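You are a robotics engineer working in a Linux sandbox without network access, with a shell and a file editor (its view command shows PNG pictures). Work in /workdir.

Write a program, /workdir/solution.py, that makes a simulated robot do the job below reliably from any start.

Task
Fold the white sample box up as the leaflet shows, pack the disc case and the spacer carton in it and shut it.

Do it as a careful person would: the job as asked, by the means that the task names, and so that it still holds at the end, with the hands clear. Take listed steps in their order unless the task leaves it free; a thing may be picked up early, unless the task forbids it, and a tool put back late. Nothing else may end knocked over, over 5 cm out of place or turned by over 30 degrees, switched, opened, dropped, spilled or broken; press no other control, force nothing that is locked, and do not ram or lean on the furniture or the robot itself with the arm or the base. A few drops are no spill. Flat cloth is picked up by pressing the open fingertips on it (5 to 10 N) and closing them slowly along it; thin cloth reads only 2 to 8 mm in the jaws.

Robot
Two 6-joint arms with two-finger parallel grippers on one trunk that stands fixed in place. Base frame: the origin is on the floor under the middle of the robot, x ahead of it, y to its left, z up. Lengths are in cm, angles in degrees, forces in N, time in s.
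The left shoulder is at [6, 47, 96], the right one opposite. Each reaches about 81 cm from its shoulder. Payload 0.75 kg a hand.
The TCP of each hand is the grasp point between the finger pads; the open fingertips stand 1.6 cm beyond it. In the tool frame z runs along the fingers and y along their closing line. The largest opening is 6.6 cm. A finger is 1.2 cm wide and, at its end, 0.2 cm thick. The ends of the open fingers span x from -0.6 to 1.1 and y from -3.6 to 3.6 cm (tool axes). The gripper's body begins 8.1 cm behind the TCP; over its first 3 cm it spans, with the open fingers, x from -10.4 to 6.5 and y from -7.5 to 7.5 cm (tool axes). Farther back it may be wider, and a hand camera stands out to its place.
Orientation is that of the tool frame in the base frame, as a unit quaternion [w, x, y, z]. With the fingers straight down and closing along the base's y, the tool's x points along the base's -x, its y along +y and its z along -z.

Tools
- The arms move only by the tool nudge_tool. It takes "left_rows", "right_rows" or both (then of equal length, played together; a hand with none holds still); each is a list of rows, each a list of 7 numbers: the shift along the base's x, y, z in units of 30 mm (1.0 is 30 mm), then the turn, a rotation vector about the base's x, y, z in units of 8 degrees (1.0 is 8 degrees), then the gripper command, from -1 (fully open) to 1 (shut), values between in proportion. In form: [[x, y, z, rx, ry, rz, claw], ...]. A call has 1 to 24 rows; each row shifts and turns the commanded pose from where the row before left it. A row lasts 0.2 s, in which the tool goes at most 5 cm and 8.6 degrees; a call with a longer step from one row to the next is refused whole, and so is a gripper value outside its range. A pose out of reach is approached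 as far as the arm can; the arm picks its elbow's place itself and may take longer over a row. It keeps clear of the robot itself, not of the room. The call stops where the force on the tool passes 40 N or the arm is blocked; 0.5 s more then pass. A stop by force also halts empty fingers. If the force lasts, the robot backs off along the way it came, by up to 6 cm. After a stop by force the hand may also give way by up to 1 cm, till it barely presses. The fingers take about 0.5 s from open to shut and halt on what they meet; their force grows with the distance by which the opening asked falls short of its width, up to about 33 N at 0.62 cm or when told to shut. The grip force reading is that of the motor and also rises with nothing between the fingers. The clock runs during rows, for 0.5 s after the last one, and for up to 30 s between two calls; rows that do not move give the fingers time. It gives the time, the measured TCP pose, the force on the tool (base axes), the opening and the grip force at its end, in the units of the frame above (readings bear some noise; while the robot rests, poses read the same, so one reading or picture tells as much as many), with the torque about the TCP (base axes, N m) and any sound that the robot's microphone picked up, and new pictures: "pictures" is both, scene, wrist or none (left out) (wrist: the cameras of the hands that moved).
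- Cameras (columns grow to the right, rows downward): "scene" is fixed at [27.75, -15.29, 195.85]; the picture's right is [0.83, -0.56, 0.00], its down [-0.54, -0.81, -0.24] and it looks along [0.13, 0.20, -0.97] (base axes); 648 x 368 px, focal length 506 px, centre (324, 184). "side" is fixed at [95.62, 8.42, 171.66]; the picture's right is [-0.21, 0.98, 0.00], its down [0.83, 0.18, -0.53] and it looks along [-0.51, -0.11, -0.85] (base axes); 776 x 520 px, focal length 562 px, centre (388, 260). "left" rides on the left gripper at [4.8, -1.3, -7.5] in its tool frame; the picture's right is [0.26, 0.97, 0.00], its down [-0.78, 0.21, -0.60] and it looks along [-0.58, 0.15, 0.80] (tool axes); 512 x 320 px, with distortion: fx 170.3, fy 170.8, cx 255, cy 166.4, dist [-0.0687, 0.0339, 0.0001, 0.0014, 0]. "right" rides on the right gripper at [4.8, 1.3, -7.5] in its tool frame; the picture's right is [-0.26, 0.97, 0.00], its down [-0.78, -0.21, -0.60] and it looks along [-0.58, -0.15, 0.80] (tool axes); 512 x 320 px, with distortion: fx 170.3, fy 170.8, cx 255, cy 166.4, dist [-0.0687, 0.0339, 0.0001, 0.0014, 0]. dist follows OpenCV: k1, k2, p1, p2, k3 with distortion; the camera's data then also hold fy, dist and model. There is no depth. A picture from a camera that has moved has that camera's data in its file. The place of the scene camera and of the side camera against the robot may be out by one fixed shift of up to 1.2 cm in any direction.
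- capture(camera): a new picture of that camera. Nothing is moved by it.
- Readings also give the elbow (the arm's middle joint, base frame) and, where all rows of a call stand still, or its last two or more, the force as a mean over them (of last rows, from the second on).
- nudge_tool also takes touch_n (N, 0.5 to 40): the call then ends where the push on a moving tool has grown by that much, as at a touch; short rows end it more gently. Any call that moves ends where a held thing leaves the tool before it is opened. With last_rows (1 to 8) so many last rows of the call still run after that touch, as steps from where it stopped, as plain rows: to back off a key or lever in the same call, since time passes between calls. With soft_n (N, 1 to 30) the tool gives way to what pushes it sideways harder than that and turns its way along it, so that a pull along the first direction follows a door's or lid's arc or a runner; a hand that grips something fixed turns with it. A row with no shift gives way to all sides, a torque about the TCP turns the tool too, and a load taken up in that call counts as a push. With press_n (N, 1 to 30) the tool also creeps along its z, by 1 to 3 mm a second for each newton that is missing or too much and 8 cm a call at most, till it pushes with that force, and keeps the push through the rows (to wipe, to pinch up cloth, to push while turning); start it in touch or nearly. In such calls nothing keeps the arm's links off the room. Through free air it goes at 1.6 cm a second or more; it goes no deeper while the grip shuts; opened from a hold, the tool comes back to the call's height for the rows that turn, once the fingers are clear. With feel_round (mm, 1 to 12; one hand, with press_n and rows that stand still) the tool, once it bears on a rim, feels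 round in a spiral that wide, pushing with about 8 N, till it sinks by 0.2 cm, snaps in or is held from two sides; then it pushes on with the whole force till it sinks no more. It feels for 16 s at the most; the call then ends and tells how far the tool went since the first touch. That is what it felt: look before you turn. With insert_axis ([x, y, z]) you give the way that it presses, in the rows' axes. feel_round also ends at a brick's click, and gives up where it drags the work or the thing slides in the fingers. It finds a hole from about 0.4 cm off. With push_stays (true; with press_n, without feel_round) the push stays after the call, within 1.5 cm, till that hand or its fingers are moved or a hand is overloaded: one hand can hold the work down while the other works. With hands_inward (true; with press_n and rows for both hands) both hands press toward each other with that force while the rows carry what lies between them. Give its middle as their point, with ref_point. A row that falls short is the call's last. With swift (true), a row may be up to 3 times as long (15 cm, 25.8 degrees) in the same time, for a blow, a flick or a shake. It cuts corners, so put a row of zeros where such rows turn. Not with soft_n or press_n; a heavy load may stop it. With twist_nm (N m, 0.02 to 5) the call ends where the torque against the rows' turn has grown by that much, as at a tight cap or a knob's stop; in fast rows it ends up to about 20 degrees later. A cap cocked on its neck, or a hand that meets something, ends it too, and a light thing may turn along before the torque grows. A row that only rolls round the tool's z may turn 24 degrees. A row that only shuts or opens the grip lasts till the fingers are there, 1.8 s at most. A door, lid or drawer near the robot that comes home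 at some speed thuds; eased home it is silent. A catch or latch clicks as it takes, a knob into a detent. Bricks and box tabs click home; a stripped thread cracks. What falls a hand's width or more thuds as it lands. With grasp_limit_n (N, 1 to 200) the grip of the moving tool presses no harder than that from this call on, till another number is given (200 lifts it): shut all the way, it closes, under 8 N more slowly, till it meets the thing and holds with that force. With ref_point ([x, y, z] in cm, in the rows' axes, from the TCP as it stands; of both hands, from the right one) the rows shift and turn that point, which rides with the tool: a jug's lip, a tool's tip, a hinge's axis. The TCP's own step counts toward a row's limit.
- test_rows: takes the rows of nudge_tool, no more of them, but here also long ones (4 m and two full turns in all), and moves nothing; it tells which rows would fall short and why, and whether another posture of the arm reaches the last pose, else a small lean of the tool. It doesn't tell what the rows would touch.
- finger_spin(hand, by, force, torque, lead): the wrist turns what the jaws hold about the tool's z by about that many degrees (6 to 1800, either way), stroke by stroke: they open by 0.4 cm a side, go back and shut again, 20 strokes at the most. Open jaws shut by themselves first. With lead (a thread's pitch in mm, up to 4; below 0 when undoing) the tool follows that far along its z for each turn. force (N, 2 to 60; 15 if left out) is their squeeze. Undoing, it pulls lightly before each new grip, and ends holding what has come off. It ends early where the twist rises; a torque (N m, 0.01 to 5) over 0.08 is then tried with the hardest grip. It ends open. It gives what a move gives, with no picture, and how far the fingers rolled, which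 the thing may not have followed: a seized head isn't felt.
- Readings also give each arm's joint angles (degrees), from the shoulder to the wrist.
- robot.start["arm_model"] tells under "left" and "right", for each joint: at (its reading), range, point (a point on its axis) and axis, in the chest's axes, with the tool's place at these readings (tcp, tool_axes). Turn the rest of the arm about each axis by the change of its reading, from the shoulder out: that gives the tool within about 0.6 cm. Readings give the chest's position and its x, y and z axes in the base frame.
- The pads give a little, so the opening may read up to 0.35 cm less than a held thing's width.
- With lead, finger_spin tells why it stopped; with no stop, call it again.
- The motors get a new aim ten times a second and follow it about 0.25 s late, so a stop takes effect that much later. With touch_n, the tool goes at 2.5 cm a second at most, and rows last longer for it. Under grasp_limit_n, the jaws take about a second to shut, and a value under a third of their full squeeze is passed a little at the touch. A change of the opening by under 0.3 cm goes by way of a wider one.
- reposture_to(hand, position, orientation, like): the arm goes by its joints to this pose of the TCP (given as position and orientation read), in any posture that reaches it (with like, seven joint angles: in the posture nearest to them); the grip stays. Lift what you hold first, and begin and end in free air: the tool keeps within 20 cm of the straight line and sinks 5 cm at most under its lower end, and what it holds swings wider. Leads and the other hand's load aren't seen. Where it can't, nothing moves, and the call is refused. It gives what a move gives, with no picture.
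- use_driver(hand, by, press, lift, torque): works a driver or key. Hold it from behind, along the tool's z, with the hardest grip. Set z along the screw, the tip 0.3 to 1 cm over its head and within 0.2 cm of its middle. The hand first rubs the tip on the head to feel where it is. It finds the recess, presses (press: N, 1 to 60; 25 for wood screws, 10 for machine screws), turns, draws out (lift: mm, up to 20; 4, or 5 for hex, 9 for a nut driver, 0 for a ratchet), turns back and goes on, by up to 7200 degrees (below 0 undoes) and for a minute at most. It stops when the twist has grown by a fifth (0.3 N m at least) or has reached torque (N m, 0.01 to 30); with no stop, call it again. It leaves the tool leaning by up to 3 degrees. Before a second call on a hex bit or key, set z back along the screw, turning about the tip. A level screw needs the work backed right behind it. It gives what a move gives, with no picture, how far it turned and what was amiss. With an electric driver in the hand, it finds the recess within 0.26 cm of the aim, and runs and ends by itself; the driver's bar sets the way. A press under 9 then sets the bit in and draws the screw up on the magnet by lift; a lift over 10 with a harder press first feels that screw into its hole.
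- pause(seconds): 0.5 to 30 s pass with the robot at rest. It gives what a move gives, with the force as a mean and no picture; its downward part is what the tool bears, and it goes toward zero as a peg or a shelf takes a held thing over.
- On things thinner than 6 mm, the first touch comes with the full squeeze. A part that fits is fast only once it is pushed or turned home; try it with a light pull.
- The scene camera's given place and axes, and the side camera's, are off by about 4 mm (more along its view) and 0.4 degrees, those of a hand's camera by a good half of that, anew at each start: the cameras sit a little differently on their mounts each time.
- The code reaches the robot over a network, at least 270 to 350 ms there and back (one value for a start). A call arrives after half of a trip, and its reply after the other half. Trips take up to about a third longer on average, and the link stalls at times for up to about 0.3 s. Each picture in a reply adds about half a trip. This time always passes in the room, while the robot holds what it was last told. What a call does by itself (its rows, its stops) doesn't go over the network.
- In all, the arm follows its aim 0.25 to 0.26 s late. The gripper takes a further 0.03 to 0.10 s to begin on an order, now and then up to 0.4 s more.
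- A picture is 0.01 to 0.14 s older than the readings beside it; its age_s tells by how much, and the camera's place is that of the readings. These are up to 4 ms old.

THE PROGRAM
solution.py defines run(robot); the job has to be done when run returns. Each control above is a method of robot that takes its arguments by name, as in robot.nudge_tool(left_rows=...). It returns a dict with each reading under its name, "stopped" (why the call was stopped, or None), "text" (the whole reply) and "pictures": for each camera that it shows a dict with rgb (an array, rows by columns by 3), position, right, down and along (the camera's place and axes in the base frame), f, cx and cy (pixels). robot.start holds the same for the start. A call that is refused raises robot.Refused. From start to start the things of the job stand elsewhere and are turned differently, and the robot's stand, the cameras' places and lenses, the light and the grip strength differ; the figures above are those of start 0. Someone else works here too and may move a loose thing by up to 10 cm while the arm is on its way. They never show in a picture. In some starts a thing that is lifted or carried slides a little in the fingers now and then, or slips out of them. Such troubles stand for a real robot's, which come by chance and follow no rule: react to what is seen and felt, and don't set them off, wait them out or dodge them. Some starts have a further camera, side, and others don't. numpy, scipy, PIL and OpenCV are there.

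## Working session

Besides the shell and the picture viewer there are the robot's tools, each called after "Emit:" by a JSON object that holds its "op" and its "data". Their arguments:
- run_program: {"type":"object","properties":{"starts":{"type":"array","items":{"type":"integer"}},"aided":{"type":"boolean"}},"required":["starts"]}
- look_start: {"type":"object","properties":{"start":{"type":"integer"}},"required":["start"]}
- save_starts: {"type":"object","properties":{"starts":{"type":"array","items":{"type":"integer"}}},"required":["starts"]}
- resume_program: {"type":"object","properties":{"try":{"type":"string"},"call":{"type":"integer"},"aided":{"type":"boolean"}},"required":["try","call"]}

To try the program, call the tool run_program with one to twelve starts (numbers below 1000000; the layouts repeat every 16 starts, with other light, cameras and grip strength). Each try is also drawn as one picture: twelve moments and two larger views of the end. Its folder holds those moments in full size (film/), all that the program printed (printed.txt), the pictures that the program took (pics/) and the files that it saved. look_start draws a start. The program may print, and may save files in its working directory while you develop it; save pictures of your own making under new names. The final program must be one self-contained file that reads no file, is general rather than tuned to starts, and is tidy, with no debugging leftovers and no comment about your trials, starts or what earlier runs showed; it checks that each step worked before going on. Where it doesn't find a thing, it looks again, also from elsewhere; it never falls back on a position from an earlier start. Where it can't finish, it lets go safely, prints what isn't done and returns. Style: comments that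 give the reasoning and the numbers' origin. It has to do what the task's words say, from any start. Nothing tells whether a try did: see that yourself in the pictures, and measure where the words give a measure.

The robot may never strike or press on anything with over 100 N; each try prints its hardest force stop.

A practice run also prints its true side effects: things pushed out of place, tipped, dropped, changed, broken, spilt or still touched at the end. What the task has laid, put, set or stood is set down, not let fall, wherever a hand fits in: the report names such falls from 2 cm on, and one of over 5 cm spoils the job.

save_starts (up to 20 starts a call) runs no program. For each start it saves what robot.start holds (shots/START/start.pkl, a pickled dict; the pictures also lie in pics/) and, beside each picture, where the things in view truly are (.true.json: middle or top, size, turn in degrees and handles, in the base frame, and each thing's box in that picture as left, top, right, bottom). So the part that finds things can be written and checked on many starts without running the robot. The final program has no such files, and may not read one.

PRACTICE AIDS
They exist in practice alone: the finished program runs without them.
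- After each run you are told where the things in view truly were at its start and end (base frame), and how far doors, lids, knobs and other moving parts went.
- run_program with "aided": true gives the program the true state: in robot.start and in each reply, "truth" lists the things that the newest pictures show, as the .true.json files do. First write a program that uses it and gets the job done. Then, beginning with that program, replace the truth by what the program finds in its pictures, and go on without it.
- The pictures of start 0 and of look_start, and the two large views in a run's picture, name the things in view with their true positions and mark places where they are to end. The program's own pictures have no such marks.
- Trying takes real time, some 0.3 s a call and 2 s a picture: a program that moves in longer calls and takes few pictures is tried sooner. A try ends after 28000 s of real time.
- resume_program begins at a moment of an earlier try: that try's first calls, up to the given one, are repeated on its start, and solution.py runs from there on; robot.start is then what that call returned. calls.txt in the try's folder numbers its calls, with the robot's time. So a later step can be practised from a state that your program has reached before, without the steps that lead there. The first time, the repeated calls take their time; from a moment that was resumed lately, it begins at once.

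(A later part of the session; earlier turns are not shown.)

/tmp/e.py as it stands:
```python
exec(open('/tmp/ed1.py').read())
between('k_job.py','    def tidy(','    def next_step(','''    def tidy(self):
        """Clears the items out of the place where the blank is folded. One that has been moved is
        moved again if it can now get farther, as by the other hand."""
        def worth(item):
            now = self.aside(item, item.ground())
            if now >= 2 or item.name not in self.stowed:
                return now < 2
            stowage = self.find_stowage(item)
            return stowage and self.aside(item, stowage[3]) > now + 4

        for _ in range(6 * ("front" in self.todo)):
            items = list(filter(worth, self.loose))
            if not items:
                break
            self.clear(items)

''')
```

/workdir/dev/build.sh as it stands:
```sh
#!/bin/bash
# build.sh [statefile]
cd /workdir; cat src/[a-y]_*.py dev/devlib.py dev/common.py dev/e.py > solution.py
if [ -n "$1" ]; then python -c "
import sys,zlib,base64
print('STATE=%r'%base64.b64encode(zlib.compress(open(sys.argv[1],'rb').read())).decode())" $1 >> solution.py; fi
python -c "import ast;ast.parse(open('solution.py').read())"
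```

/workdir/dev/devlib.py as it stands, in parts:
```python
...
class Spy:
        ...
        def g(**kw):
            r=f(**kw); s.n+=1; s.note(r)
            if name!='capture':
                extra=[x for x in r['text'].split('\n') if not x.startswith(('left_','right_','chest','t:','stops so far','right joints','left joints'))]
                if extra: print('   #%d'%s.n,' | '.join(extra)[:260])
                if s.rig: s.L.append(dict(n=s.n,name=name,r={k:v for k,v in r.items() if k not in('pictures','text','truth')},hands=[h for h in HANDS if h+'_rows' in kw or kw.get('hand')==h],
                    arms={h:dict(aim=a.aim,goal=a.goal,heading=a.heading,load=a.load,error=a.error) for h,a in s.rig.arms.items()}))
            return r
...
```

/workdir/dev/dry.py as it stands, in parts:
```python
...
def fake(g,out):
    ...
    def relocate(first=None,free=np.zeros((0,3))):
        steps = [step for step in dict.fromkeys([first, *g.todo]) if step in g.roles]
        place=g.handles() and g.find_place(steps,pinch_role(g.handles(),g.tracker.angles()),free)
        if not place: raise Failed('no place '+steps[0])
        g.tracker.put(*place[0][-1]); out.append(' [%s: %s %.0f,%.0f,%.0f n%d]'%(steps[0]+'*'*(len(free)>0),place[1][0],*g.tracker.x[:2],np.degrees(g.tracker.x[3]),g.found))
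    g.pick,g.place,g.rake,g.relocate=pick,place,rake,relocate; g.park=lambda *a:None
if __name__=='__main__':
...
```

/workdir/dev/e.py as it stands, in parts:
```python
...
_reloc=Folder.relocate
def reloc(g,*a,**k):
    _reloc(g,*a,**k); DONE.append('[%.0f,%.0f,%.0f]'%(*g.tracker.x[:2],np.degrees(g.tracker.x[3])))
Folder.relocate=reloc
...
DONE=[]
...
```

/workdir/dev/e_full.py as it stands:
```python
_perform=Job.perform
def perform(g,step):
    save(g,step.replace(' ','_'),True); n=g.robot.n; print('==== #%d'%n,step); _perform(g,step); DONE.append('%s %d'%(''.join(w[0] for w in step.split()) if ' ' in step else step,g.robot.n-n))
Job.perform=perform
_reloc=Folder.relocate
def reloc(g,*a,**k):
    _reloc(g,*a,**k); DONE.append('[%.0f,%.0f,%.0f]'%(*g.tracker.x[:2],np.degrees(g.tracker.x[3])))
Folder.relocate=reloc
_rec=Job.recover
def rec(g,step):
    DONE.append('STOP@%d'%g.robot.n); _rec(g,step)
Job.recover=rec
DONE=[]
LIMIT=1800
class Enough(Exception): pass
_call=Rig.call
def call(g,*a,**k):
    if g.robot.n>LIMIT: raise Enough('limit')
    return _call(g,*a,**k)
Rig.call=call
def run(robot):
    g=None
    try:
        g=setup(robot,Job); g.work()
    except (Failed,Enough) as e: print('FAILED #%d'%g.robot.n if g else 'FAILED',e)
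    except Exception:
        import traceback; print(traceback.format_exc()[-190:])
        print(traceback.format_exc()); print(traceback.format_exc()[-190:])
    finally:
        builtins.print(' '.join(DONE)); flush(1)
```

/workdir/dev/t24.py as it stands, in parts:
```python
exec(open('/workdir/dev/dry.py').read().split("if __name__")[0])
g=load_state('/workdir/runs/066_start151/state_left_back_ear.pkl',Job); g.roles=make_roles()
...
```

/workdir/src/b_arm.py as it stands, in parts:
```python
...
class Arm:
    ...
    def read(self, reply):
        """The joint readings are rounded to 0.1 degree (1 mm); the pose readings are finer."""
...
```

```bash
cd /workdir; python3 - <<'EOF'
p='dev/dry.py'; s=open(p).read()
s=s.replace("np.degrees(g.tracker.x[3]),g.found))\n","np.degrees(g.tracker.x[3]),g.found)); return True\n")
open(p,'w').write(s)
p='dev/e_full.py'; s=open(p).read()
s=s.replace("""    _reloc(g,*a,**k); DONE.append('[%.0f,%.0f,%.0f]'%(*g.tracker.x[:2],np.degrees(g.tracker.x[3])))""","""    r=_reloc(g,*a,**k); DONE.append('[%.0f,%.0f,%.0f]'%(*g.tracker.x[:2],np.degrees(g.tracker.x[3])) if r else '[no]'); return r""")
open(p,'w').write(s)
EOF
cp dev/e_full.py dev/e.py; dev/build.sh; cat dev/head.py | head -30; (OMP_NUM_THREADS=1 timeout 550 python3 dev/dry.py all 15 1 3 10 5 6 7 8 > /tmp/d1.txt 2>&1 &  OMP_NUM_THREADS=1 timeout 550 python3 dev/dry.py all 0 2 4 9 11 12 13 14 > /tmp/d2.txt 2>&1; wait); cat /tmp/d1.txt /tmp/d2.txt
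```

```text
import glob,pickle,json,sys
for f in sorted(glob.glob('/workdir/src/[a-y]_*.py')): exec(compile(open(f).read(),f,'exec'))
np.set_printoptions(precision=2,suppress=True,linewidth=200)
def start(s): return pickle.load(open(f'/workdir/shots/{s}/start.pkl','rb'))
def truth(s):
    T={}
    for c in start(s)['pictures']:
        for t in json.load(open(f'/workdir/shots/{s}/pics/000_{c}.true.json'))['things']: T[t['name']]=t
    return T
def load_state(path,cls=None):
    src=open('/workdir/dev/devlib.py').read(); a=src.index('def dec('); b=src.index('def dumps'); exec(src[a:b],globals())
    d,n,T=dec(pickle.load(open(path,'rb')),{}); cls=cls or Folder; g=cls.__new__(cls); g.__dict__.update(d); g.T=T; return g
def load_view(png):
    j=json.load(open(png[:-4]+'.json')); j['rgb']=cv2.imread(png)[...,::-1]; return View(png[:-4].split('_')[-1],j)
def drawfit(g,view,name,k=2):
    im=cv2.resize(view.rgb[...,::-1].astype('u1'),None,fx=k,fy=k,interpolation=cv2.INTER_CUBIC); uv,found,_=g.tracker.last
    for u,f in zip(uv,found): cv2.circle(im,(int((u[0]+.5)*k),int((u[1]+.5)*k)),1,(0,200,0) if f else (0,0,255),-1)
    cv2.imwrite(name,im)
def pic_for(run,n,cam):
    """The saved picture nearest to overlay v<n><cam>.jpg."""
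    o=cv2.resize(cv2.imread('%s/v%03d%s.jpg'%(run,n,cam[0])),(64,40),interpolation=cv2.INTER_AREA).astype(float); best=(1e9,None)
    for f in glob.glob('%s/pics/*_%s.png'%(run,cam)):
        k=int(f.split('/')[-1].split('_')[0])
        if -5<k-n<140: best=min(best,(np.abs(cv2.resize(cv2.imread(f),(64,40),interpolation=cv2.INTER_AREA)-o).mean(),f))
    return best[1]
def state_before(run,n,cls=None):
    ks=[int(m[1]) for f in glob.glob(run+'/state_*.pkl') for m in [re.search(r'state_(\d+).pkl',f)] if m]
    return load_state('%s/state_%d.pkl'%(run,max(k for k in ks if k<=n)),cls or Job)
def set_arm(g,run,n):
    L=pickle.load(open(run+'/log.pkl','rb'))[1]; r=[l for l in L if l['n']<=n][-1]['r']
15: <disc r (26, 0, 0)->67,-20,0 a5> <spac r (-26, 0, 0)->59,-30,15 a6> [left side: l 40,-4,10 n7] [left wing: r 38,-8,-4 n4] <disc r (-25, 0, 0)> <spac r (-10, 0, 0)> 12s
1: <disc r (-26, 0, 0)->63,-30,15 a7> [left back ear: r 41,-8,16 n6] [front: r 37,-2,23 n2] [left wing: r 35,-10,-12 n3] <disc r (-10, 0, 0)> <rake spac r 1 46> <rake spac r 1 38> <rake spac r 0 38> <rake spac r 0 25> <spac r (0, 0, 0)> [lid: r 35,-8,-12 n1] 14s
3: <disc r (-26, 2, 0)->67,-20,15 a4> [left back ear: l 41,-0,9 n6] [left wing: r 43,-0,9 n4] <disc r (25, 0, 0)> <rake spac l 1 38> <spac l (-26, 3.8, 10)->65,16,135 a3> <spac l (30, 0, 0)> 9s
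10: <disc r (26, 0, 0)->67,-28,60 a8> [left back ear: l 40,0,8 n6] [front: r 44,-2,15 n2] <disc r (18, 0, 0)> <rake spac r 1 38> <rake spac r 0 46> <spac r (26, 2, 10)->63,-16,0 a1> <spac r (18, 0, 0)> 14s
5: [left side: l 40,-1,6 n7] [front: l 40,-1,-1 n6] <disc r (18, 0, 0)> <spac r (-10, 0, 0)> 14s
6: <disc r (26, 0, 0)->67,-28,60 a8> <spac r (-26, 3.8, 10)->65,-16,15 a3> [left side: l 39,10,51 n2] [right back ear: r 41,-8,16 n5] [front: r 37,2,30 n1] [tuck: r 49,-2,44 n3] [back: l 35,-2,9 n2] <disc r (-25, 0, 0)> <spac r (-25, 0, 0)> 21s
7: <disc r (14, 0, 10)->67,-24,45 a6> <spac l (26, 0, 0)->29,66,75 a25> [left back ear: l 42,-2,10 n6] [left wing: r 44,-4,10 n4] <disc r (18, 0, 0)> [spacer carton: r 42,-2,3 n2] <spac l (30, 0, 0)> 23s
8: [left side: l 41,12,-16 n7] [raise: l 39,4,-16 n6] [disc case: l 39,-0,-16 n2] <disc r (18, 0, 0)> <spac r (0, 0, 0)> 13s
0: <disc r (26, 0, 0)->63,-18,75 a3> [left side: l 40,11,36 n2] [right back ear: r 40,1,8 n1] [left front ear: r 44,3,22 n1] [right front ear: r 42,1,22 n3] [front: r 38,7,22 n2] [left wing: r 44,-1,8 n4] <disc r (25, 0, 0)> <spac l (-26, 2, 0)->63,12,135 a1> [spacer carton: r 44,1,8 n2] <spac l (25, 0, 0)> 18s
2: <disc r (-26, 0, 0)->67,-28,30 a7> <spac l (-26, 2, -10)->35,50,150 a10> [left back ear: l 40,-1,10 n6] [left wing: r 44,-3,10 n4] <disc r (18, 0, 0)> [spacer carton: r 42,1,10 n2] <spac l (-25, 0, 0)> 16s
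4: <spac r (14, 0, 0)->61,-32,0 a8> [left back ear: r 38,-4,16 n2] [left front ear: r 42,-4,23 n4] [front: r 36,-2,23 n1] [left wing: r 34,-12,-12 n3] <disc l (-26, 0, 10)->63,12,150 a0> [disc case: r 36,-10,-5 n2] <disc l (-25, 0, 0)> <spac r (0, 0, 0)> 30s
9: [inner: l 42,2,42 n3] [tuck: r 48,2,28 n5] <disc r (30, 0, 0)> <spac r (-25, 0, 0)> [lid, bent: r 48,2,21 n2] 17s
11: <disc r (0, 0, 0)->37,-32,0 a8> [right front ear: r 39,-1,-7 n9] <disc r (10, 0, 0)> <spac r (0, 0, 0)> 2s
12: [left side: r 40,-5,9 n7] [left wing: r 42,-5,2 n4] <disc r (18, 0, 0)> <spac r (0, 0, 0)> 11s
13: [right side: l 41,-3,-4 n12] <disc r (10, 0, 0)> <spac r (0, 0, 0)> 4s
14: <disc r (26, 0, 10)->25,-32,0 a8> [right back ear: r 43,-4,6 n11] <disc r (18, 0, 0)> <spac r (0, 0, 0)> 8s
```

```bash
cd /workdir; cat dev/fake.py | head -40; timeout 400 python3 dev/fake.py 5 2>&1 | tail -5; python3 -m pyflakes solution.py 2>&1 | head
```

```text
# kinematic dry run of solution.py: python dev/fake.py START [angle]
import sys,json,pickle,os,copy
src=open('/workdir/solution.py').read(); exec(src)
s=int(sys.argv[1]); st=pickle.load(open(f'/workdir/shots/{s%16}/start.pkl','rb')); st['truth']=sum((json.load(open(f'/workdir/shots/{s%16}/pics/000_{c}.true.json'))['things'] for c in st['pictures']),[])
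os.makedirs('/tmp/fake',exist_ok=True); os.chdir('/tmp/fake')
class Fake:
    class Refused(Exception): pass
    def __init__(s):
        s.start=st; s.r={k:v for k,v in st.items() if k not in('pictures','truth')}; s.a={h:Arm(h,st) for h in HANDS}; s.c={h:s.a[h].fk(s.a[h].q)[:2] for h in HANDS}; s.q={h:s.a[h].q for h in HANDS}
    def set(s,h,near=None):
        a=s.a[h]; p,R=s.c[h]; q,_,sp=a.ik(p,R)
        if sp<0 or (q<a.limits[:,0]).any() or (q>a.limits[:,1]).any(): print('FAKE: out of reach',h,q); return
        s.q[h]=q; q=q-a.slack(q)[0]; p,R,_=a.fk(q); x,y,z,w=Rotation.from_matrix(R).as_quat()
        s.r.update({h+'_position':p-R@TIP,h+'_orientation':[w,x,y,z],h+'_joint angles':np.insert(np.degrees(q),2,0)})
    def out(s,**k):
        s.r['t']+=1
        for t in st['truth']:
            if 'now' in t and len(sys.argv)>2: t['now']=float(sys.argv[2])
        return dict(s.r,stopped=None,text='heard click',truth=st['truth'],**{'pictures':{},**k})
    def nudge_tool(s,**k):
        for h in HANDS:
            for row in k.get(h+'_rows',[]):
                assert len(k[h+'_rows'])<=24 and np.linalg.norm(row[:3])<=5/3 and np.linalg.norm(row[3:6])<=8.6/8
                p,R=s.c[h]; R1=turn(np.radians(row[3:6])*8)@R; s.c[h]=p-R@TIP+3*np.array(row[:3])+R1@TIP,R1; s.set(h); o=3.3*(1-row[6]); s.r[h+'_opening']=o+.8 if min(abs(o-4.4),abs(o-4))<1e-6 else max(o,.2)
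        return s.out()
    def reposture_to(s,hand,position,orientation,like):
        R=Rotation.from_quat(np.roll(orientation,-1)).as_matrix(); s.c[hand]=np.array(position)+R@TIP,R; s.set(hand,np.radians(like)[JOINTS]); return s.out()
    def pause(s,seconds): return s.out()
    def capture(s,camera): return s.out(pictures={camera:st['pictures'][camera]})
Tracker.update=lambda s,v:(s.__dict__.update(last=([],[],0),share=1.,count=100,merit=50),s.aim(v))
Finder.see=lambda g,c,H,S:[g.tracker.expect(h,a,1) for h,a in zip(H,((88,92) if g.swung else (26,1)) if H==LID else S[1])]
Tracker.find_fingers=lambda s,v:None
def fm(g,hand,guesses,*a,**k):
    for n,(v,sd) in guesses.items(): g.tracker.expect(n,v if n in('front','back') or v>50 or 'ear' in n else max(v,g.tracker.angles()[n]+25),1)
    print('measured',{n:round(g.tracker.angles()[n]) for n in guesses})
Folder.measure=fm; Folder.note=lambda *a:None
Folder.level=lambda g,h,f,p,t:t
Item.fit=lambda s,v,sp:1.
_up=Tracker.update
def sb(g,v,*a):
rs 44 [40,-1,6] ls 53 lbe 15 rbe 17 lfe 17 rfe 15 inner 46 raise 16 [40,-1,-1] front 60 tuck 35 lw 35 rw 35 back 17 dc 17 sc 16 lid 33
   #529 heard click
python3.13: No module named pyflakes
```

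Emit:
{"op": "run_program", "data": {"starts": [165,166,167,168,169,170,175,176,177,178,179,180], "aided": true}}

```text
start 165: the program ran to its end; ended at 2686 s after 1274 calls; force stops 4, the hardest at 46 N; side effects: none; picture: runs/095_start165/film.png
truly, at the start (base frame, cm): white sample box middle [38.2, -2.6, 74.1], turned -1.0 degrees; disc case middle [33.4, -30.8, 75.1], turned -81.0 degrees; white sample box inside top [38.2, -2.4, 74.3], turned -1.0 degrees; spacer carton middle [51.9, -30.3, 75.1], turned -156.0 degrees; white sample box back wall middle [38.3, 9.2, 74.1], turned to -0.0 degrees (shut 90.0, open 0.0); white sample box left back ear middle [26.6, 9.2, 74.1], turned to 0.0 degrees (shut 90.0, open 0.0); white sample box left side middle [26.5, -2.4, 74.1], turned to 0.0 degrees (shut 90.0, open 0.0); white sample box right back ear middle [50.0, 9.0, 74.1], turned to 0.0 degrees (shut 90.0, open 0.0); white sample box lid middle [38.4, 20.4, 74.1], turned to 0.0 degrees (shut 90.0, open 0.0); white sample box right side middle [49.9, -2.7, 74.1], turned to 0.0 degrees (shut 90.0, open 0.0); white sample box left lid wing middle [27.7, 20.8, 74.1], turned to 0.0 degrees (shut 90.0, open 0.0); white sample box front wall middle [38.0, -14.3, 74.1], turned to -0.0 degrees (shut 90.0, open 0.0); white sample box right lid wing middle [49.1, 20.6, 74.1], turned to 0.0 degrees (shut 90.0, open 0.0); white sample box left front ear middle [26.3, -14.2, 74.1], turned to -0.0 degrees (shut 90.0, open 0.0); white sample box wall top middle [38.0, -17.2, 74.1], turned to -0.0 degrees (shut 90.0, open 0.0); white sample box right front ear middle [49.7, -14.4, 74.1], turned to -0.0 degrees (shut 90.0, open 0.0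)
truly, at the end (base frame, cm): white sample box middle [40.7, -3.4, 74.1], turned 7.0 degrees; disc case middle [39.9, 0.5, 75.4], turned 9.0 degrees; white sample box inside top [40.7, -3.2, 74.3], turned 7.0 degrees; spacer carton middle [41.1, -6.4, 75.4], turned 7.0 degrees; white sample box left front ear middle [35.7, -13.0, 76.7], turned to 89.6 degrees (shut 90.0, open 0.0); white sample box wall top middle [41.8, -12.2, 79.3], turned to 90.4 degrees (shut 90.0, open 0.0); white sample box front wall middle [41.9, -12.5, 76.7], turned to 89.4 degrees (shut 90.0, open 0.0); white sample box inner wall middle [41.8, -11.8, 76.7], turned to 88.8 degrees (shut 90.0, open 0.0); white sample box lid flap middle [41.7, -11.4, 76.5], turned to 85.3 degrees (shut 90.0, open 0.0)
truly, parts that move: white sample box back wall turns from 90 (shut) to 0 (open) degrees: -0 at the start, -1.9 to 90.5 on the way, 87.7 at the end; white sample box left back ear turns from 90 (shut) to 0 (open) degrees: 0 at the start, -69.7 to 158.7 on the way, 89.5 at the end; white sample box left side turns from 90 (shut) to 0 (open) degrees: 0 at the start, 0 to 160.1 on the way, 90.4 at the end; white sample box right back ear turns from 90 (shut) to 0 (open) degrees: 0 at the start, -75.4 to 160.2 on the way, 89.5 at the end; white sample box lid turns from 90 (shut) to 0 (open) degrees: 0 at the start, -1.7 to 94.6 on the way, 94.4 at the end; white sample box right side turns from 90 (shut) to 0 (open) degrees: 0 at the start, 0 to 161.4 on the way, 90.9 at the end; white sample box left lid wing turns from 90 (shut) to 0 (open) degrees: 0 at the start, 0 to 160.1 on the way, 89.9 at the end; white sample box front wall turns from 90 (shut) to 0 (open) degrees: -0 at the start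, -0.2 to 90.7 on the way, 89.4 at the end
rs 134 [41,0,-0] ls 174 lbe 18 rbe 29 lfe 23 rfe 28 [39,-0,1] [41,-2,-1] inner 151 raise 26 STOP@696 front 58 tuck 144 [42,-3,6] lw 123 rw 103 back 26 dc 34 sc 26 lid 44
   #1272 seen 88 93 0.9 gap 6.59 g0 F [ 0. -4.  1.] miss [-0.1  -0.23 -0.51] back=88 LBE=90 LS=90 RBE=90 lid=94 RS=91 LW=90 front=89 RW=96 LFE=90 top=90 RFE=90 inner=89 tuck=85 box 40.7 -3.4 0

start 166: the program ran to its end; ended at 2827 s after 1360 calls; force stops 1, the hardest at 46 N; side effects: none; picture: runs/095_start166/film.png
truly, at the start (base frame, cm): white sample box middle [32.9, 11.7, 74.1], turned 30.0 degrees; disc case middle [50.7, -14.5, 75.1], turned 130.0 degrees; white sample box inside top [32.9, 11.9, 74.3], turned 30.0 degrees; spacer carton middle [61.1, -4.0, 75.1], turned 173.0 degrees; white sample box right back ear middle [37.2, 27.7, 74.1], turned to 0.0 degrees (shut 90.0, open 0.0); white sample box back wall middle [27.1, 21.9, 74.1], turned to -0.0 degrees (shut 90.0, open 0.0); white sample box right side middle [43.1, 17.6, 74.1], turned to 0.0 degrees (shut 90.0, open 0.0); leaflet middle [57.9, 29.7, 87.3], turned -45.0 degrees; white sample box right lid wing middle [30.5, 37.2, 74.1], turned to 0.0 degrees (shut 90.0, open 0.0); white sample box lid middle [21.5, 31.6, 74.1], turned to 0.0 degrees (shut 90.0, open 0.0); white sample box left back ear middle [17.0, 16.0, 74.1], turned to 0.0 degrees (shut 90.0, open 0.0); white sample box left front ear middle [28.7, -4.3, 74.1], turned to -0.0 degrees (shut 90.0, open 0.0); white sample box left side middle [22.8, 5.9, 74.1], turned to 0.0 degrees (shut 90.0, open 0.0); white sample box right front ear middle [49.0, 7.4, 74.1], turned to -0.0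 degrees (shut 90.0, open 0.0); white sample box front wall middle [38.8, 1.6, 74.1], turned to -0.0 degrees (shut 90.0, open 0.0); white sample box inner wall middle [41.7, -3.4, 74.1], turned to -0.0 degrees (shut 90.0, open 0.0)
truly, at the end (base frame, cm): white sample box middle [39.6, -10.5, 74.1], turned 0.0 degrees; disc case middle [39.5, -6.6, 75.4], turned -177.0 degrees; white sample box inside top [39.6, -10.4, 74.3], turned 0.0 degrees; spacer carton middle [39.5, -13.5, 75.4], turned 0.0 degrees; white sample box wall top middle [39.5, -19.4, 79.3], turned to 89.1 degrees (shut 90.0, open 0.0); white sample box left front ear middle [33.3, -19.3, 76.7], turned to 89.6 degrees (shut 90.0, open 0.0); white sample box lid flap middle [39.5, -18.5, 78.2], turned to 89.6 degrees (shut 90.0, open 0.0); white sample box front wall middle [39.5, -19.7, 76.7], turned to 89.4 degrees (shut 90.0, open 0.0); white sample box inner wall middle [39.5, -19.0, 76.8], turned to 90.1 degrees (shut 90.0, open 0.0); leaflet middle [57.9, 29.7, 87.3], turned -45.0 degrees; white sample box right front ear middle [45.8, -19.4, 76.7], turned to 89.6 degrees (shut 90.0, open 0.0); white sample box left lid wing middle [30.9, -10.2, 77.8], turned to 89.6 degrees (shut 90.0, open 0.0); white sample box left side middle [30.4, -10.5, 76.7], turned to 90.2 degrees (shut 90.0, open 0.0); white sample box lid middle [39.6, -9.8, 79.8], turned to 89.2 degrees (shut 90.0, open 0.0)
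truly, parts that move: white sample box right back ear turns from 90 (shut) to 0 (open) degrees: 0 at the start, -77.1 to 152.9 on the way, 89.4 at the end; white sample box back wall turns from 90 (shut) to 0 (open) degrees: -0 at the start, -3.7 to 91.3 on the way, 87.3 at the end; white sample box right side turns from 90 (shut) to 0 (open) degrees: 0 at the start, 0 to 162 on the way, 89.6 at the end; white sample box right lid wing turns from 90 (shut) to 0 (open) degrees: 0 at the start, 0 to 162.1 on the way, 95.7 at the end; white sample box lid turns from 90 (shut) to 0 (open) degrees: 0 at the start, -18.1 to 94.6 on the way, 89.2 at the end; white sample box left back ear turns from 90 (shut) to 0 (open) degrees: 0 at the start, -76.9 to 151.8 on the way, 89.5 at the end; white sample box left front ear turns from 90 (shut) to 0 (open) degrees: -0 at the start, -76.5 to 150.9 on the way, 89.6 at the end; white sample box left side turns from 90 (shut) to 0 (open) degrees: 0 at the start, 0 to 161.9 on the way, 90.2 at the end
rs 109 [40,10,46] ls 171 lbe 27 [32,3,23] rbe 35 [42,-4,30] lfe 28 rfe 19 inner 134 raise 17 [38,1,35] STOP@731 [36,-1,21] front 67 tuck 128 [49,-5,35] lw 113 rw 77 [39,-9,1] back 34 dc 32 sc 32 STOP@1256 STOP@1307 lid 45
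   #1358 seen 87 90 0.9 gap 6.60 g0 F [1. 0. 0.] miss [ 0.03 -0.05 -0.1 ] RBE=89 back=87 RS=90 RW=96 lid=89 LBE=90 LFE=90 LS=90 RFE=90 front=89 inner=90 top=89 tuck=90 LW=90 box 39.6 -10.5 0

start 167: the program ran to its end; ended at 3236 s after 1522 calls; force stops 3, the hardest at 43 N; side effects: none; picture: runs/095_start167/film.png
truly, at the start (base frame, cm): white sample box middle [37.6, 20.0, 74.1], turned 59.0 degrees; disc case middle [53.0, -5.6, 75.1], turned -59.0 degrees; white sample box inside top [37.5, 20.1, 74.3], turned 59.0 degrees; spacer carton middle [61.5, 8.3, 75.1], turned 128.0 degrees; leaflet middle [50.7, 47.8, 87.3], turned -47.0 degrees; white sample box right side middle [43.7, 30.1, 74.1], turned to 0.0 degrees (shut 90.0, open 0.0); white sample box right back ear middle [33.7, 36.1, 74.1], turned to 0.0 degrees (shut 90.0, open 0.0); white sample box back wall middle [27.6, 26.1, 74.1], turned to -0.0 degrees (shut 90.0, open 0.0); white sample box right front ear middle [53.7, 24.0, 74.1], turned to -0.0 degrees (shut 90.0, open 0.0); white sample box front wall middle [47.7, 14.0, 74.1], turned to -0.0 degrees (shut 90.0, open 0.0); white sample box wall top middle [50.1, 12.5, 74.1], turned to -0.0 degrees (shut 90.0, open 0.0); white sample box right lid wing middle [23.2, 41.2, 74.1], turned to 0.0 degrees (shut 90.0, open 0.0); white sample box left side middle [31.6, 10.0, 74.1], turned to 0.0 degrees (shut 90.0, open 0.0); white sample box lid middle [18.0, 31.9, 74.1], turned to 0.0 degrees (shut 90.0, open 0.0); white sample box inner wall middle [52.6, 11.0, 74.1], turned to -0.0 degrees (shut 90.0, open 0.0); white sample box left back ear middle [21.6, 16.1, 74.1], turned to 0.0 degrees (shut 90.0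, open 0.0)
truly, at the end (base frame, cm): white sample box middle [45.3, 4.9, 74.1], turned 27.0 degrees; disc case middle [43.6, 8.9, 75.4], turned 26.0 degrees; white sample box inside top [45.3, 5.0, 74.3], turned 27.0 degrees; spacer carton middle [46.5, 2.2, 75.4], turned -153.0 degrees; leaflet middle [50.7, 47.8, 87.3], turned -47.0 degrees; white sample box back wall middle [41.1, 13.1, 76.7], turned to 87.5 degrees (shut 90.0, open 0.0); white sample box left back ear middle [35.7, 9.9, 76.7], turned to 89.4 degrees (shut 90.0, open 0.0); white sample box right back ear middle [46.8, 15.6, 76.7], turned to 89.5 degrees (shut 90.0, open 0.0)
truly, parts that move: white sample box right side turns from 90 (shut) to 0 (open) degrees: 0 at the start, 0 to 161.9 on the way, 90.5 at the end; white sample box right back ear turns from 90 (shut) to 0 (open) degrees: 0 at the start, -76.9 to 158.9 on the way, 89.5 at the end; white sample box back wall turns from 90 (shut) to 0 (open) degrees: -0 at the start, -2.2 to 90.5 on the way, 87.5 at the end; white sample box right front ear turns from 90 (shut) to 0 (open) degrees: -0 at the start, -76.5 to 153.3 on the way, 89.6 at the end; white sample box front wall turns from 90 (shut) to 0 (open) degrees: -0 at the start, -0.3 to 90.7 on the way, 89.4 at the end; white sample box wall top turns from 90 (shut) to 0 (open) degrees: -0 at the start, -0 to 95 on the way, 90.5 at the end; white sample box right lid wing turns from 90 (shut) to 0 (open) degrees: 0 at the start, -0.3 to 161.3 on the way, 90.8 at the end; white sample box left side turns from 90 (shut) to 0 (open) degrees: 0 at the start, 0 to 162.2 on the way, 89.6 at the end
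ls 111 rs 106 [40,10,44] lbe 33 [42,-3,10] rbe 34 lfe 35 rfe 24 inner 123 raise 22 [44,8,37] STOP@667 STOP@744 STOP@817 STOP@878 front 0 tuck 110 [47,3,28] lw 94 rw 179 STOP@1307 STOP@1349 back 25 dc 33 [46,5,27] sc 50 lid 45
   #1520 seen 89 91 0.7 gap 6.57 g0 F [ 1.  1. -1.] miss [-0.06  0.1   0.11] RS=90 RBE=90 back=88 RFE=90 front=89 top=90 RW=91 LS=90 lid=92 inner=89 LBE=89 LW=94 LFE=90 tuck=88 box 45.3 4.9 0

start 168: the program ran to its end; ended at 2403 s after 1147 calls; force stops 0; side effects: none; picture: runs/095_start168/film.png
truly, at the start (base frame, cm): white sample box middle [49.0, 3.7, 74.1], turned 5.0 degrees; disc case middle [37.5, -34.0, 75.1], turned 33.0 degrees; white sample box inside top [49.0, 3.8, 74.3], turned 5.0 degrees; spacer carton middle [51.9, -29.3, 75.1], turned 118.0 degrees; white sample box left side middle [37.3, 2.7, 74.1], turned to 0.0 degrees (shut 90.0, open 0.0); white sample box left back ear middle [36.4, 14.3, 74.1], turned to 0.0 degrees (shut 90.0, open 0.0); white sample box left front ear middle [38.3, -9.0, 74.1], turned to -0.0 degrees (shut 90.0, open 0.0); white sample box back wall middle [48.0, 15.4, 74.1], turned to -0.0 degrees (shut 90.0, open 0.0); white sample box front wall middle [50.0, -8.0, 74.1], turned to -0.0 degrees (shut 90.0, open 0.0); white sample box inner wall middle [50.5, -13.7, 74.1], turned to -0.0 degrees (shut 90.0, open 0.0); white sample box left lid wing middle [36.4, 26.0, 74.1], turned to 0.0 degrees (shut 90.0, open 0.0); white sample box wall top middle [50.2, -10.9, 74.1], turned to -0.0 degrees (shut 90.0, open 0.0); white sample box lid middle [47.1, 26.5, 74.1], turned to 0.0 degrees (shut 90.0, open 0.0); white sample box right side middle [60.7,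 4.7, 74.1], turned to 0.0 degrees (shut 90.0, open 0.0); white sample box right back ear middle [59.7, 16.3, 74.1], turned to 0.0 degrees (shut 90.0, open 0.0); white sample box right front ear middle [61.7, -7.0, 74.1], turned to -0.0 degrees (shut 90.0, open 0.0)
truly, at the end (base frame, cm): white sample box middle [39.0, -1.5, 74.1], turned -3.0 degrees; disc case middle [38.8, 2.3, 75.4], turned 177.0 degrees; white sample box inside top [39.0, -1.3, 74.3], turned -3.0 degrees; spacer carton middle [38.0, -4.4, 75.4], turned -4.0 degrees; white sample box wall top middle [38.6, -10.3, 79.2], turned to 90.9 degrees (shut 90.0, open 0.0); white sample box front wall middle [38.5, -10.7, 76.7], turned to 89.5 degrees (shut 90.0, open 0.0); white sample box inner wall middle [38.6, -10.0, 76.7], turned to 88.3 degrees (shut 90.0, open 0.0); white sample box lid flap middle [38.6, -9.5, 76.9], turned to 86.5 degrees (shut 90.0, open 0.0); white sample box left back ear middle [33.1, 7.6, 76.6], turned to 89.5 degrees (shut 90.0, open 0.0); white sample box back wall middle [39.4, 7.8, 76.7], turned to 87.6 degrees (shut 90.0, open 0.0)
truly, parts that move: white sample box left side turns from 90 (shut) to 0 (open) degrees: 0 at the start, 0 to 160.1 on the way, 91.2 at the end; white sample box left back ear turns from 90 (shut) to 0 (open) degrees: 0 at the start, -69.6 to 154.1 on the way, 89.5 at the end; white sample box left front ear turns from 90 (shut) to 0 (open) degrees: -0 at the start, -71.1 to 156.2 on the way, 89.6 at the end; white sample box back wall turns from 90 (shut) to 0 (open) degrees: -0 at the start, -2 to 90.5 on the way, 87.6 at the end; white sample box front wall turns from 90 (shut) to 0 (open) degrees: -0 at the start, -0.3 to 90.7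 on the way, 89.5 at the end; white sample box inner wall turns from 90 (shut) to 0 (open) degrees: -0 at the start, -0.1 to 154.7 on the way, 88.3 at the end; white sample box left lid wing turns from 90 (shut) to 0 (open) degrees: 0 at the start, 0 to 159.3 on the way, 89.6 at the end; white sample box wall top turns from 90 (shut) to 0 (open) degrees: -0 at the start, -0.1 to 93.8 on the way, 90.9 at the end
tuck 129 [42,-1,5] ls 124 [42,-2,5] rs 184 lbe 24 rbe 22 [39,-2,-3] lfe 34 rfe 23 inner 93 raise 20 front 68 lw 103 rw 102 back 25 STOP@1029 dc 24 sc 32 lid 42
   #1145 seen 89 92 1.0 gap 6.60 g0 F [ 0. -1.  0.] miss [ 0.08 -0.28 -0.2 ] LS=91 LBE=90 LFE=90 back=88 front=90 inner=88 LW=90 top=91 lid=93 RS=91 RBE=90 RFE=90 tuck=86 RW=96 box 39.0 -1.5 0

start 169: the program ran to its end; ended at 2290 s after 1113 calls; force stops 1, the hardest at 40 N; side effects: none; picture: runs/095_start169/film.png
truly, at the start (base frame, cm): white sample box middle [39.9, 0.0, 74.1], turned -7.0 degrees; disc case middle [37.9, -31.0, 75.1], turned -148.0 degrees; white sample box inside top [39.9, 0.2, 74.3], turned -7.0 degrees; spacer carton middle [52.0, -32.1, 75.1], turned -54.0 degrees; white sample box left side middle [28.3, 1.5, 74.1], turned to -0.0 degrees (shut 90.0, open 0.0); white sample box left front ear middle [26.9, -10.2, 74.1], turned to -0.0 degrees (shut 90.0, open 0.0); white sample box left back ear middle [29.7, 13.0, 74.1], turned to 0.0 degrees (shut 90.0, open 0.0); white sample box front wall middle [38.5, -11.6, 74.1], turned to -0.0 degrees (shut 90.0, open 0.0); white sample box back wall middle [41.3, 11.7, 74.1], turned to -0.0 degrees (shut 90.0, open 0.0); white sample box wall top middle [38.1, -14.5, 74.1], turned to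 -0.0 degrees (shut 90.0, open 0.0); white sample box inner wall middle [37.8, -17.3, 74.1], turned to -0.0 degrees (shut 90.0, open 0.0); white sample box right side middle [51.5, -1.4, 74.1], turned to 0.0 degrees (shut 90.0, open 0.0); white sample box right front ear middle [50.1, -13.0, 74.1], turned to -0.0 degrees (shut 90.0, open 0.0); white sample box left lid wing middle [32.1, 24.4, 74.1], turned to 0.0 degrees (shut 90.0, open 0.0); white sample box right back ear middle [52.9, 10.2, 74.1], turned to 0.0 degrees (shut 90.0, open 0.0); white sample box lid middle [42.7, 22.8, 74.1], turned to 0.0 degrees (shut 90.0, open 0.0)
truly, at the end (base frame, cm): white sample box middle [39.6, -0.3, 74.1], turned -8.0 degrees; disc case middle [40.2, 3.7, 75.4], turned -6.0 degrees; white sample box inside top [39.7, -0.1, 74.3], turned -8.0 degrees; spacer carton middle [38.9, -3.1, 75.4], turned 171.0 degrees; white sample box wall top middle [38.3, -9.0, 79.2], turned to 90.6 degrees (shut 90.0, open 0.0); white sample box left back ear middle [34.7, 9.4, 76.7], turned to 89.5 degrees (shut 90.0, open 0.0); white sample box left front ear middle [32.2, -8.1, 76.7], turned to 89.6 degrees (shut 90.0, open 0.0); white sample box front wall middle [38.3, -9.3, 76.7], turned to 89.4 degrees (shut 90.0, open 0.0); white sample box inner wall middle [38.4, -8.6, 76.7], turned to 88.6 degrees (shut 90.0, open 0.0); white sample box back wall middle [41.0, 8.9, 76.7], turned to 87.6 degrees (shut 90.0, open 0.0); white sample box lid flap middle [38.5, -8.2, 76.8], turned to 86.2 degrees (shut 90.0, open 0.0)
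truly, parts that move: white sample box left side turns from 90 (shut) to 0 (open) degrees: -0 at the start, -0 to 161.9 on the way, 89.6 at the end; white sample box left front ear turns from 90 (shut) to 0 (open) degrees: -0 at the start, -76.4 to 151.6 on the way, 89.6 at the end; white sample box left back ear turns from 90 (shut) to 0 (open) degrees: 0 at the start, -76.8 to 155.5 on the way, 89.5 at the end; white sample box front wall turns from 90 (shut) to 0 (open) degrees: -0 at the start, -0.3 to 90.6 on the way, 89.4 at the end; white sample box back wall turns from 90 (shut) to 0 (open) degrees: -0 at the start, -1.9 to 90.5 on the way, 87.6 at the end; white sample box wall top turns from 90 (shut) to 0 (open) degrees: -0 at the start, -1.2 to 93.6 on the way, 90.6 at the end; white sample box inner wall turns from 90 (shut) to 0 (open) degrees: -0 at the start, -0.1 to 124 on the way, 88.6 at the end; white sample box right side turns from 90 (shut) to 0 (open) degrees: 0 at the start, 0 to 162.1 on the way, 89.7 at the end
rs 163 [41,12,-16] ls 133 lbe 21 rbe 23 lfe 21 rfe 20 inner 121 [40,3,-16] raise 33 front 59 tuck 92 lw 117 [41,2,-12] rw 120 back 23 [40,-0,-8] dc 43 sc 29 lid 38
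   #1111 seen 88 93 0.9 gap 6.60 g0 F [ 0.  2. -1.] miss [0.09 0.14 0.1 ] LS=90 LFE=90 LBE=90 front=89 back=88 top=91 inner=89 RS=90 RFE=90 LW=89 RBE=89 lid=94 tuck=86 RW=92 box 39.6 -0.3 0

start 170: the program ran to its end; ended at 2875 s after 1367 calls; force stops 0; side effects: none; picture: runs/095_start170/film.png
truly, at the start (base frame, cm): white sample box middle [38.2, 12.2, 74.1], turned 64.0 degrees; disc case middle [54.4, -17.8, 75.1], turned 141.0 degrees; white sample box inside top [38.1, 12.3, 74.3], turned 64.0 degrees; spacer carton middle [65.3, -11.7, 75.1], turned -88.0 degrees; white sample box right back ear middle [32.8, 27.8, 74.1], turned to 0.0 degrees (shut 90.0, open 0.0); white sample box right side middle [43.3, 22.7, 74.1], turned to 0.0 degrees (shut 90.0, open 0.0); white sample box back wall middle [27.6, 17.3, 74.1], turned to -0.0 degrees (shut 90.0, open 0.0); white sample box right lid wing middle [21.9, 31.9, 74.1], turned to 0.0 degrees (shut 90.0, open 0.0); white sample box lid middle [17.6, 22.1, 74.1], turned to 0.0 degrees (shut 90.0, open 0.0); white sample box right front ear middle [53.9, 17.6, 74.1], turned to -0.0 degrees (shut 90.0, open 0.0); white sample box front wall middle [48.8, 7.1, 74.1], turned to -0.0 degrees (shut 90.0, open 0.0); leaflet middle [55.8, 42.2, 87.3], turned -49.0 degrees; white sample box left back ear middle [22.6, 6.7, 74.1], turned to 0.0 degrees (shut 90.0, open 0.0); white sample box left side middle [33.1, 1.6, 74.1], turned to 0.0 degrees (shut 90.0, open 0.0); white sample box wall top middle [51.4, 5.8, 74.1], turned to -0.0 degrees (shut 90.0, open 0.0); white sample box inner wall middle [53.9, 4.6, 74.1], turned to -0.0 degrees (shut 90.0, open 0.0)
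truly, at the end (base frame, cm): white sample box middle [42.9, -6.0, 74.1], turned 6.0 degrees; disc case middle [42.3, -2.8, 75.4], turned -175.0 degrees; white sample box inside top [42.9, -5.8, 74.3], turned 6.0 degrees; spacer carton middle [65.3, -11.7, 75.1], turned -88.0 degrees; white sample box right side middle [52.0, -5.1, 76.7], turned to 90.6 degrees (shut 90.0, open 0.0); white sample box right front ear middle [49.9, -14.2, 76.7], turned to 89.6 degrees (shut 90.0, open 0.0); white sample box wall top middle [43.7, -14.8, 79.3], turned to 90.4 degrees (shut 90.0, open 0.0); white sample box inner wall middle [43.7, -14.4, 76.7], turned to 88.8 degrees (shut 90.0, open 0.0); white sample box front wall middle [43.8, -15.1, 76.7], turned to 89.4 degrees (shut 90.0, open 0.0); white sample box right back ear middle [48.3, 3.4, 76.7], turned to 89.0 degrees (shut 90.0, open 0.0); white sample box left front ear middle [37.6, -15.4, 76.7], turned to 89.6 degrees (shut 90.0, open 0.0); white sample box lid flap middle [40.1, 22.9, 85.6], turned to 78.8 degrees (shut 90.0, open 0.0); white sample box back wall middle [41.8, 5.4, 75.3], turned to 25.5 degrees (shut 90.0, open 0.0); white sample box right lid wing middle [49.3, 15.9, 81.9], turned to 97.0 degrees (shut 90.0, open 0.0); white sample box left side middle [33.8, -6.9, 76.7], turned to 90.5 degrees (shut 90.0, open 0.0); white sample box left back ear middle [35.8, 2.3, 76.7], turned to 88.6 degrees (shut 90.0, open 0.0)
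truly, parts that move: white sample box right back ear turns from 90 (shut) to 0 (open) degrees: 0 at the start, -77.6 to 158 on the way, 89 at the end; white sample box right side turns from 90 (shut) to 0 (open) degrees: 0 at the start, 0 to 162.1 on the way, 90.6 at the end; white sample box back wall turns from 90 (shut) to 0 (open) degrees: -0 at the start, -2.1 to 70.1 on the way, 25.5 at the end; white sample box right lid wing turns from 90 (shut) to 0 (open) degrees: 0 at the start, 0 to 162.2 on the way, 97 at the end; white sample box lid turns from 90 (shut) to 0 (open) degrees: 0 at the start, -1 to 7.8 on the way, -1 at the end; white sample box right front ear turns from 90 (shut) to 0 (open) degrees: -0 at the start, -77.2 to 154.4 on the way, 89.6 at the end; white sample box front wall turns from 90 (shut) to 0 (open) degrees: -0 at the start, -0.3 to 90.6 on the way, 89.4 at the end; white sample box left back ear turns from 90 (shut) to 0 (open) degrees: 0 at the start, -75.2 to 155.5 on the way, 88.6 at the end
[no] ls 167 rs 112 [41,-3,6] lbe 32 rbe 32 lfe 25 rfe 16 [36,2,27] inner 120 raise 21 front 51 [42,-4,6] tuck 161 lw 289 rw 82 back 24 dc 34 STOP@1255 STOP@1271 STOP@1286 STOP@1301 STOP@1318 STOP@1334 STOP@1351
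FAILED #1367 the spacer carton is not where it was

start 175: the program ran to its end; ended at 2744 s after 1270 calls; force stops 3, the hardest at 42 N; side effects: none; picture: runs/095_start175/film.png
truly, at the start (base frame, cm): white sample box middle [30.5, 13.5, 74.1], turned 59.0 degrees; disc case middle [48.2, -5.1, 75.1], turned -160.0 degrees; white sample box inside top [30.4, 13.6, 74.3], turned 59.0 degrees; spacer carton middle [58.5, -9.1, 75.1], turned -130.0 degrees; white sample box right side middle [36.6, 23.6, 74.1], turned to 0.0 degrees (shut 90.0, open 0.0); white sample box right front ear middle [46.6, 17.4, 74.1], turned to -0.0 degrees (shut 90.0, open 0.0); white sample box front wall middle [40.5, 7.5, 74.1], turned to -0.0 degrees (shut 90.0, open 0.0); white sample box right back ear middle [26.6, 29.6, 74.1], turned to 0.0 degrees (shut 90.0, open 0.0); white sample box wall top middle [43.0, 6.0, 74.1], turned to -0.0 degrees (shut 90.0, open 0.0); white sample box back wall middle [20.5, 19.6, 74.1], turned to -0.0 degrees (shut 90.0, open 0.0); white sample box inner wall middle [45.4, 4.5, 74.1], turned to -0.0 degrees (shut 90.0, open 0.0); white sample box left side middle [24.4, 3.5, 74.1], turned to 0.0 degrees (shut 90.0, open 0.0); leaflet middle [54.9, 40.6, 87.3], turned -53.0 degrees; white sample box left front ear middle [34.5, -2.6, 74.1], turned to -0.0 degrees (shut 90.0, open 0.0); white sample box right lid wing middle [16.2, 34.8, 74.1], turned to 0.0 degrees (shut 90.0, open 0.0); white sample box lid middle [10.9, 25.5, 74.1], turned to 0.0 degrees (shut 90.0, open 0.0)
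truly, at the end (base frame, cm): white sample box middle [37.9, -1.5, 74.1], turned 7.0 degrees; disc case middle [66.0, -19.0, 75.1], turned -180.0 degrees; white sample box inside top [37.9, -1.3, 74.3], turned 7.0 degrees; spacer carton middle [56.7, -31.2, 75.1], turned 135.0 degrees; white sample box wall top middle [39.0, -10.2, 79.2], turned to 93.1 degrees (shut 90.0, open 0.0); white sample box front wall middle [39.1, -10.6, 76.7], turned to 89.5 degrees (shut 90.0, open 0.0); white sample box inner wall middle [39.0, -9.9, 76.7], turned to 86.1 degrees (shut 90.0, open 0.0); white sample box right front ear middle [45.2, -9.4, 76.7], turned to 89.6 degrees (shut 90.0, open 0.0); white sample box left front ear middle [32.9, -11.0, 76.7], turned to 89.6 degrees (shut 90.0, open 0.0); white sample box left side middle [28.8, -2.6, 76.7], turned to 89.8 degrees (shut 90.0, open 0.0); white sample box right side middle [47.0, -0.3, 76.7], turned to 89.8 degrees (shut 90.0, open 0.0); white sample box left back ear middle [30.5, 6.5, 76.7], turned to 89.1 degrees (shut 90.0, open 0.0); white sample box right back ear middle [43.0, 8.3, 76.7], turned to 85.9 degrees (shut 90.0, open 0.0); white sample box back wall middle [36.4, 10.2, 74.1], turned to -0.0 degrees (shut 90.0, open 0.0); white sample box lid middle [35.0, 21.3, 74.1], turned to 0.0 degrees (shut 90.0, open 0.0); white sample box left lid wing middle [24.3, 20.2, 74.2], turned to 1.3 degrees (shut 90.0, open 0.0)
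truly, parts that move: white sample box right side turns from 90 (shut) to 0 (open) degrees: 0 at the start, 0 to 162.3 on the way, 89.8 at the end; white sample box right front ear turns from 90 (shut) to 0 (open) degrees: -0 at the start, -77.8 to 155.7 on the way, 89.6 at the end; white sample box front wall turns from 90 (shut) to 0 (open) degrees: -0 at the start, -0.3 to 90.5 on the way, 89.5 at the end; white sample box right back ear turns from 90 (shut) to 0 (open) degrees: 0 at the start, -78.2 to 153.3 on the way, 85.9 at the end; white sample box wall top turns from 90 (shut) to 0 (open) degrees: -0 at the start, -0.1 to 95 on the way, 93.1 at the end; white sample box back wall turns from 90 (shut) to 0 (open) degrees: -0 at the start, -2 to 13.9 on the way, -0 at the end; white sample box inner wall turns from 90 (shut) to 0 (open) degrees: -0 at the start, -0.1 to 123 on the way, 86.1 at the end; white sample box left side turns from 90 (shut) to 0 (open) degrees: 0 at the start, 0 to 160.6 on the way, 89.8 at the end
rs 119 [42,-3,9] ls 166 lbe 27 [41,-2,10] rbe 32 lfe 20 rfe 22 inner 153 raise 20 STOP@720 STOP@798 STOP@882 STOP@953 STOP@1032 STOP@1112 STOP@1191
FAILED #1269 the front wall's tabs have not clicked home

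start 176: the program ran to its end; ended at 3346 s after 1801 calls; force stops 0; side effects: none; picture: runs/095_start176/film.png
truly, at the start (base frame, cm): white sample box middle [33.7, 9.0, 74.1], turned 36.0 degrees; disc case middle [61.1, -11.1, 75.1], turned -116.0 degrees; white sample box inside top [33.6, 9.1, 74.3], turned 36.0 degrees; spacer carton middle [65.5, 12.3, 75.1], turned -20.0 degrees; white sample box right back ear middle [36.2, 25.3, 74.1], turned to 0.0 degrees (shut 90.0, open 0.0); leaflet middle [51.7, 46.5, 87.3], turned -38.0 degrees; white sample box right lid wing middle [28.5, 34.0, 74.1], turned to 0.0 degrees (shut 90.0, open 0.0); white sample box right side middle [43.1, 15.9, 74.1], turned to 0.0 degrees (shut 90.0, open 0.0); white sample box back wall middle [26.7, 18.4, 74.1], turned to -0.0 degrees (shut 90.0, open 0.0); white sample box lid middle [20.1, 27.5, 74.1], turned to 0.0 degrees (shut 90.0, open 0.0); white sample box right front ear middle [50.1, 6.4, 74.1], turned to -0.0 degrees (shut 90.0, open 0.0); white sample box lid flap middle [13.8, 36.1, 74.1], turned to 0.0 degrees (shut 90.0, open 0.0); white sample box left back ear middle [17.3, 11.5, 74.1], turned to 0.0 degrees (shut 90.0, open 0.0); white sample box front wall middle [40.6, -0.5, 74.1], turned to -0.0 degrees (shut 90.0, open 0.0); white sample box left side middle [24.2, 2.0, 74.1], turned to 0.0 degrees (shut 90.0, open 0.0); white sample box wall top middle [42.3, -2.8, 74.1], turned to -0.0 degrees (shut 90.0, open 0.0)
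truly, at the end (base frame, cm): white sample box middle [38.5, 9.2, 74.2], turned 23.0 degrees; disc case middle [66.4, -19.6, 75.1], turned -165.0 degrees; white sample box inside top [38.5, 9.4, 74.3], turned 23.0 degrees; spacer carton middle [28.8, 62.1, 75.1], turned -105.0 degrees; white sample box lid flap middle [25.5, 40.2, 74.2], turned to 0.1 degrees (shut 90.0, open 0.0); white sample box lid middle [29.6, 30.3, 74.1], turned to 0.0 degrees (shut 90.0, open 0.0); white sample box right lid wing middle [39.4, 34.8, 74.2], turned to 0.1 degrees (shut 90.0, open 0.0); white sample box left lid wing middle [19.6, 26.5, 74.2], turned to 0.2 degrees (shut 90.0, open 0.0); leaflet middle [51.7, 46.5, 87.3], turned -38.0 degrees; white sample box back wall middle [34.0, 20.0, 74.2], turned to -0.0 degrees (shut 90.0, open 0.0); white sample box right back ear middle [40.9, 19.8, 76.7], turned to 88.8 degrees (shut 90.0, open 0.0); white sample box left back ear middle [29.3, 15.0, 76.7], turned to 88.3 degrees (shut 90.0, open 0.0); white sample box right side middle [46.9, 12.7, 76.7], turned to 90.7 degrees (shut 90.0, open 0.0); white sample box left side middle [30.1, 5.7, 76.7], turned to 90.7 degrees (shut 90.0, open 0.0); white sample box inner wall middle [41.8, 1.4, 76.7], turned to 86.8 degrees (shut 90.0, open 0.0); white sample box right front ear middle [47.7, 3.5, 76.7], turned to 89.6 degrees (shut 90.0, open 0.0)
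truly, parts that move: white sample box right back ear turns from 90 (shut) to 0 (open) degrees: 0 at the start, -77.9 to 157.5 on the way, 88.8 at the end; white sample box right lid wing turns from 90 (shut) to 0 (open) degrees: 0 at the start, 0 to 0.1 on the way, 0.1 at the end; white sample box right side turns from 90 (shut) to 0 (open) degrees: 0 at the start, 0 to 162.2 on the way, 90.7 at the end; white sample box back wall turns from 90 (shut) to 0 (open) degrees: -0 at the start, -2.1 to 0.8 on the way, -0 at the end; white sample box lid turns from 90 (shut) to 0 (open) degrees: 0 at the start, -1 to 0.3 on the way, 0 at the end; white sample box right front ear turns from 90 (shut) to 0 (open) degrees: -0 at the start, -77.5 to 156.7 on the way, 89.6 at the end; white sample box lid flap turns from 90 (shut) to 0 (open) degrees: 0 at the start, 0 to 0.1 on the way, 0.1 at the end; white sample box left back ear turns from 90 (shut) to 0 (open) degrees: 0 at the start, -77.1 to 156.2 on the way, 88.3 at the end
rs 115 [39,8,38] ls 118 lbe 24 [41,-1,9] rbe 41 lfe 22 rfe 21 inner 114 raise 22 [38,8,23] front 82 STOP@1685
FAILED #1801 limit

start 177: the program ran to its end; ended at 2382 s after 1170 calls; force stops 1, the hardest at 40 N; side effects: none; picture: runs/095_start177/film.png
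truly, at the start (base frame, cm): white sample box middle [37.0, 10.1, 74.1], turned 51.0 degrees; disc case middle [58.3, -10.3, 75.1], turned 51.0 degrees; white sample box inside top [36.9, 10.2, 74.3], turned 51.0 degrees; spacer carton middle [69.0, -15.8, 75.1], turned 115.0 degrees; white sample box back wall middle [27.9, 17.4, 74.1], turned to -0.0 degrees (shut 90.0, open 0.0); white sample box right back ear middle [35.2, 26.5, 74.1], turned to 0.0 degrees (shut 90.0, open 0.0); white sample box right side middle [44.3, 19.2, 74.1], turned to 0.0 degrees (shut 90.0, open 0.0); white sample box left back ear middle [20.6, 8.2, 74.1], turned to 0.0 degrees (shut 90.0, open 0.0); white sample box lid middle [19.1, 24.4, 74.1], turned to 0.0 degrees (shut 90.0, open 0.0); white sample box left side middle [29.7, 0.9, 74.1], turned to 0.0 degrees (shut 90.0, open 0.0); white sample box right lid wing middle [25.6, 33.0, 74.1], turned to 0.0 degrees (shut 90.0, open 0.0); white sample box left lid wing middle [12.2, 16.3, 74.1], turned to 0.0 degrees (shut 90.0, open 0.0); white sample box front wall middle [46.1, 2.7, 74.1], turned to -0.0 degrees (shut 90.0, open 0.0); leaflet middle [58.6, 31.7, 87.3], turned -43.0 degrees; white sample box right front ear middle [53.5, 11.8, 74.1], turned to -0.0 degrees (shut 90.0, open 0.0); white sample box wall top middle [48.4, 0.9, 74.1], turned to -0.0 degrees (shut 90.0, open 0.0)
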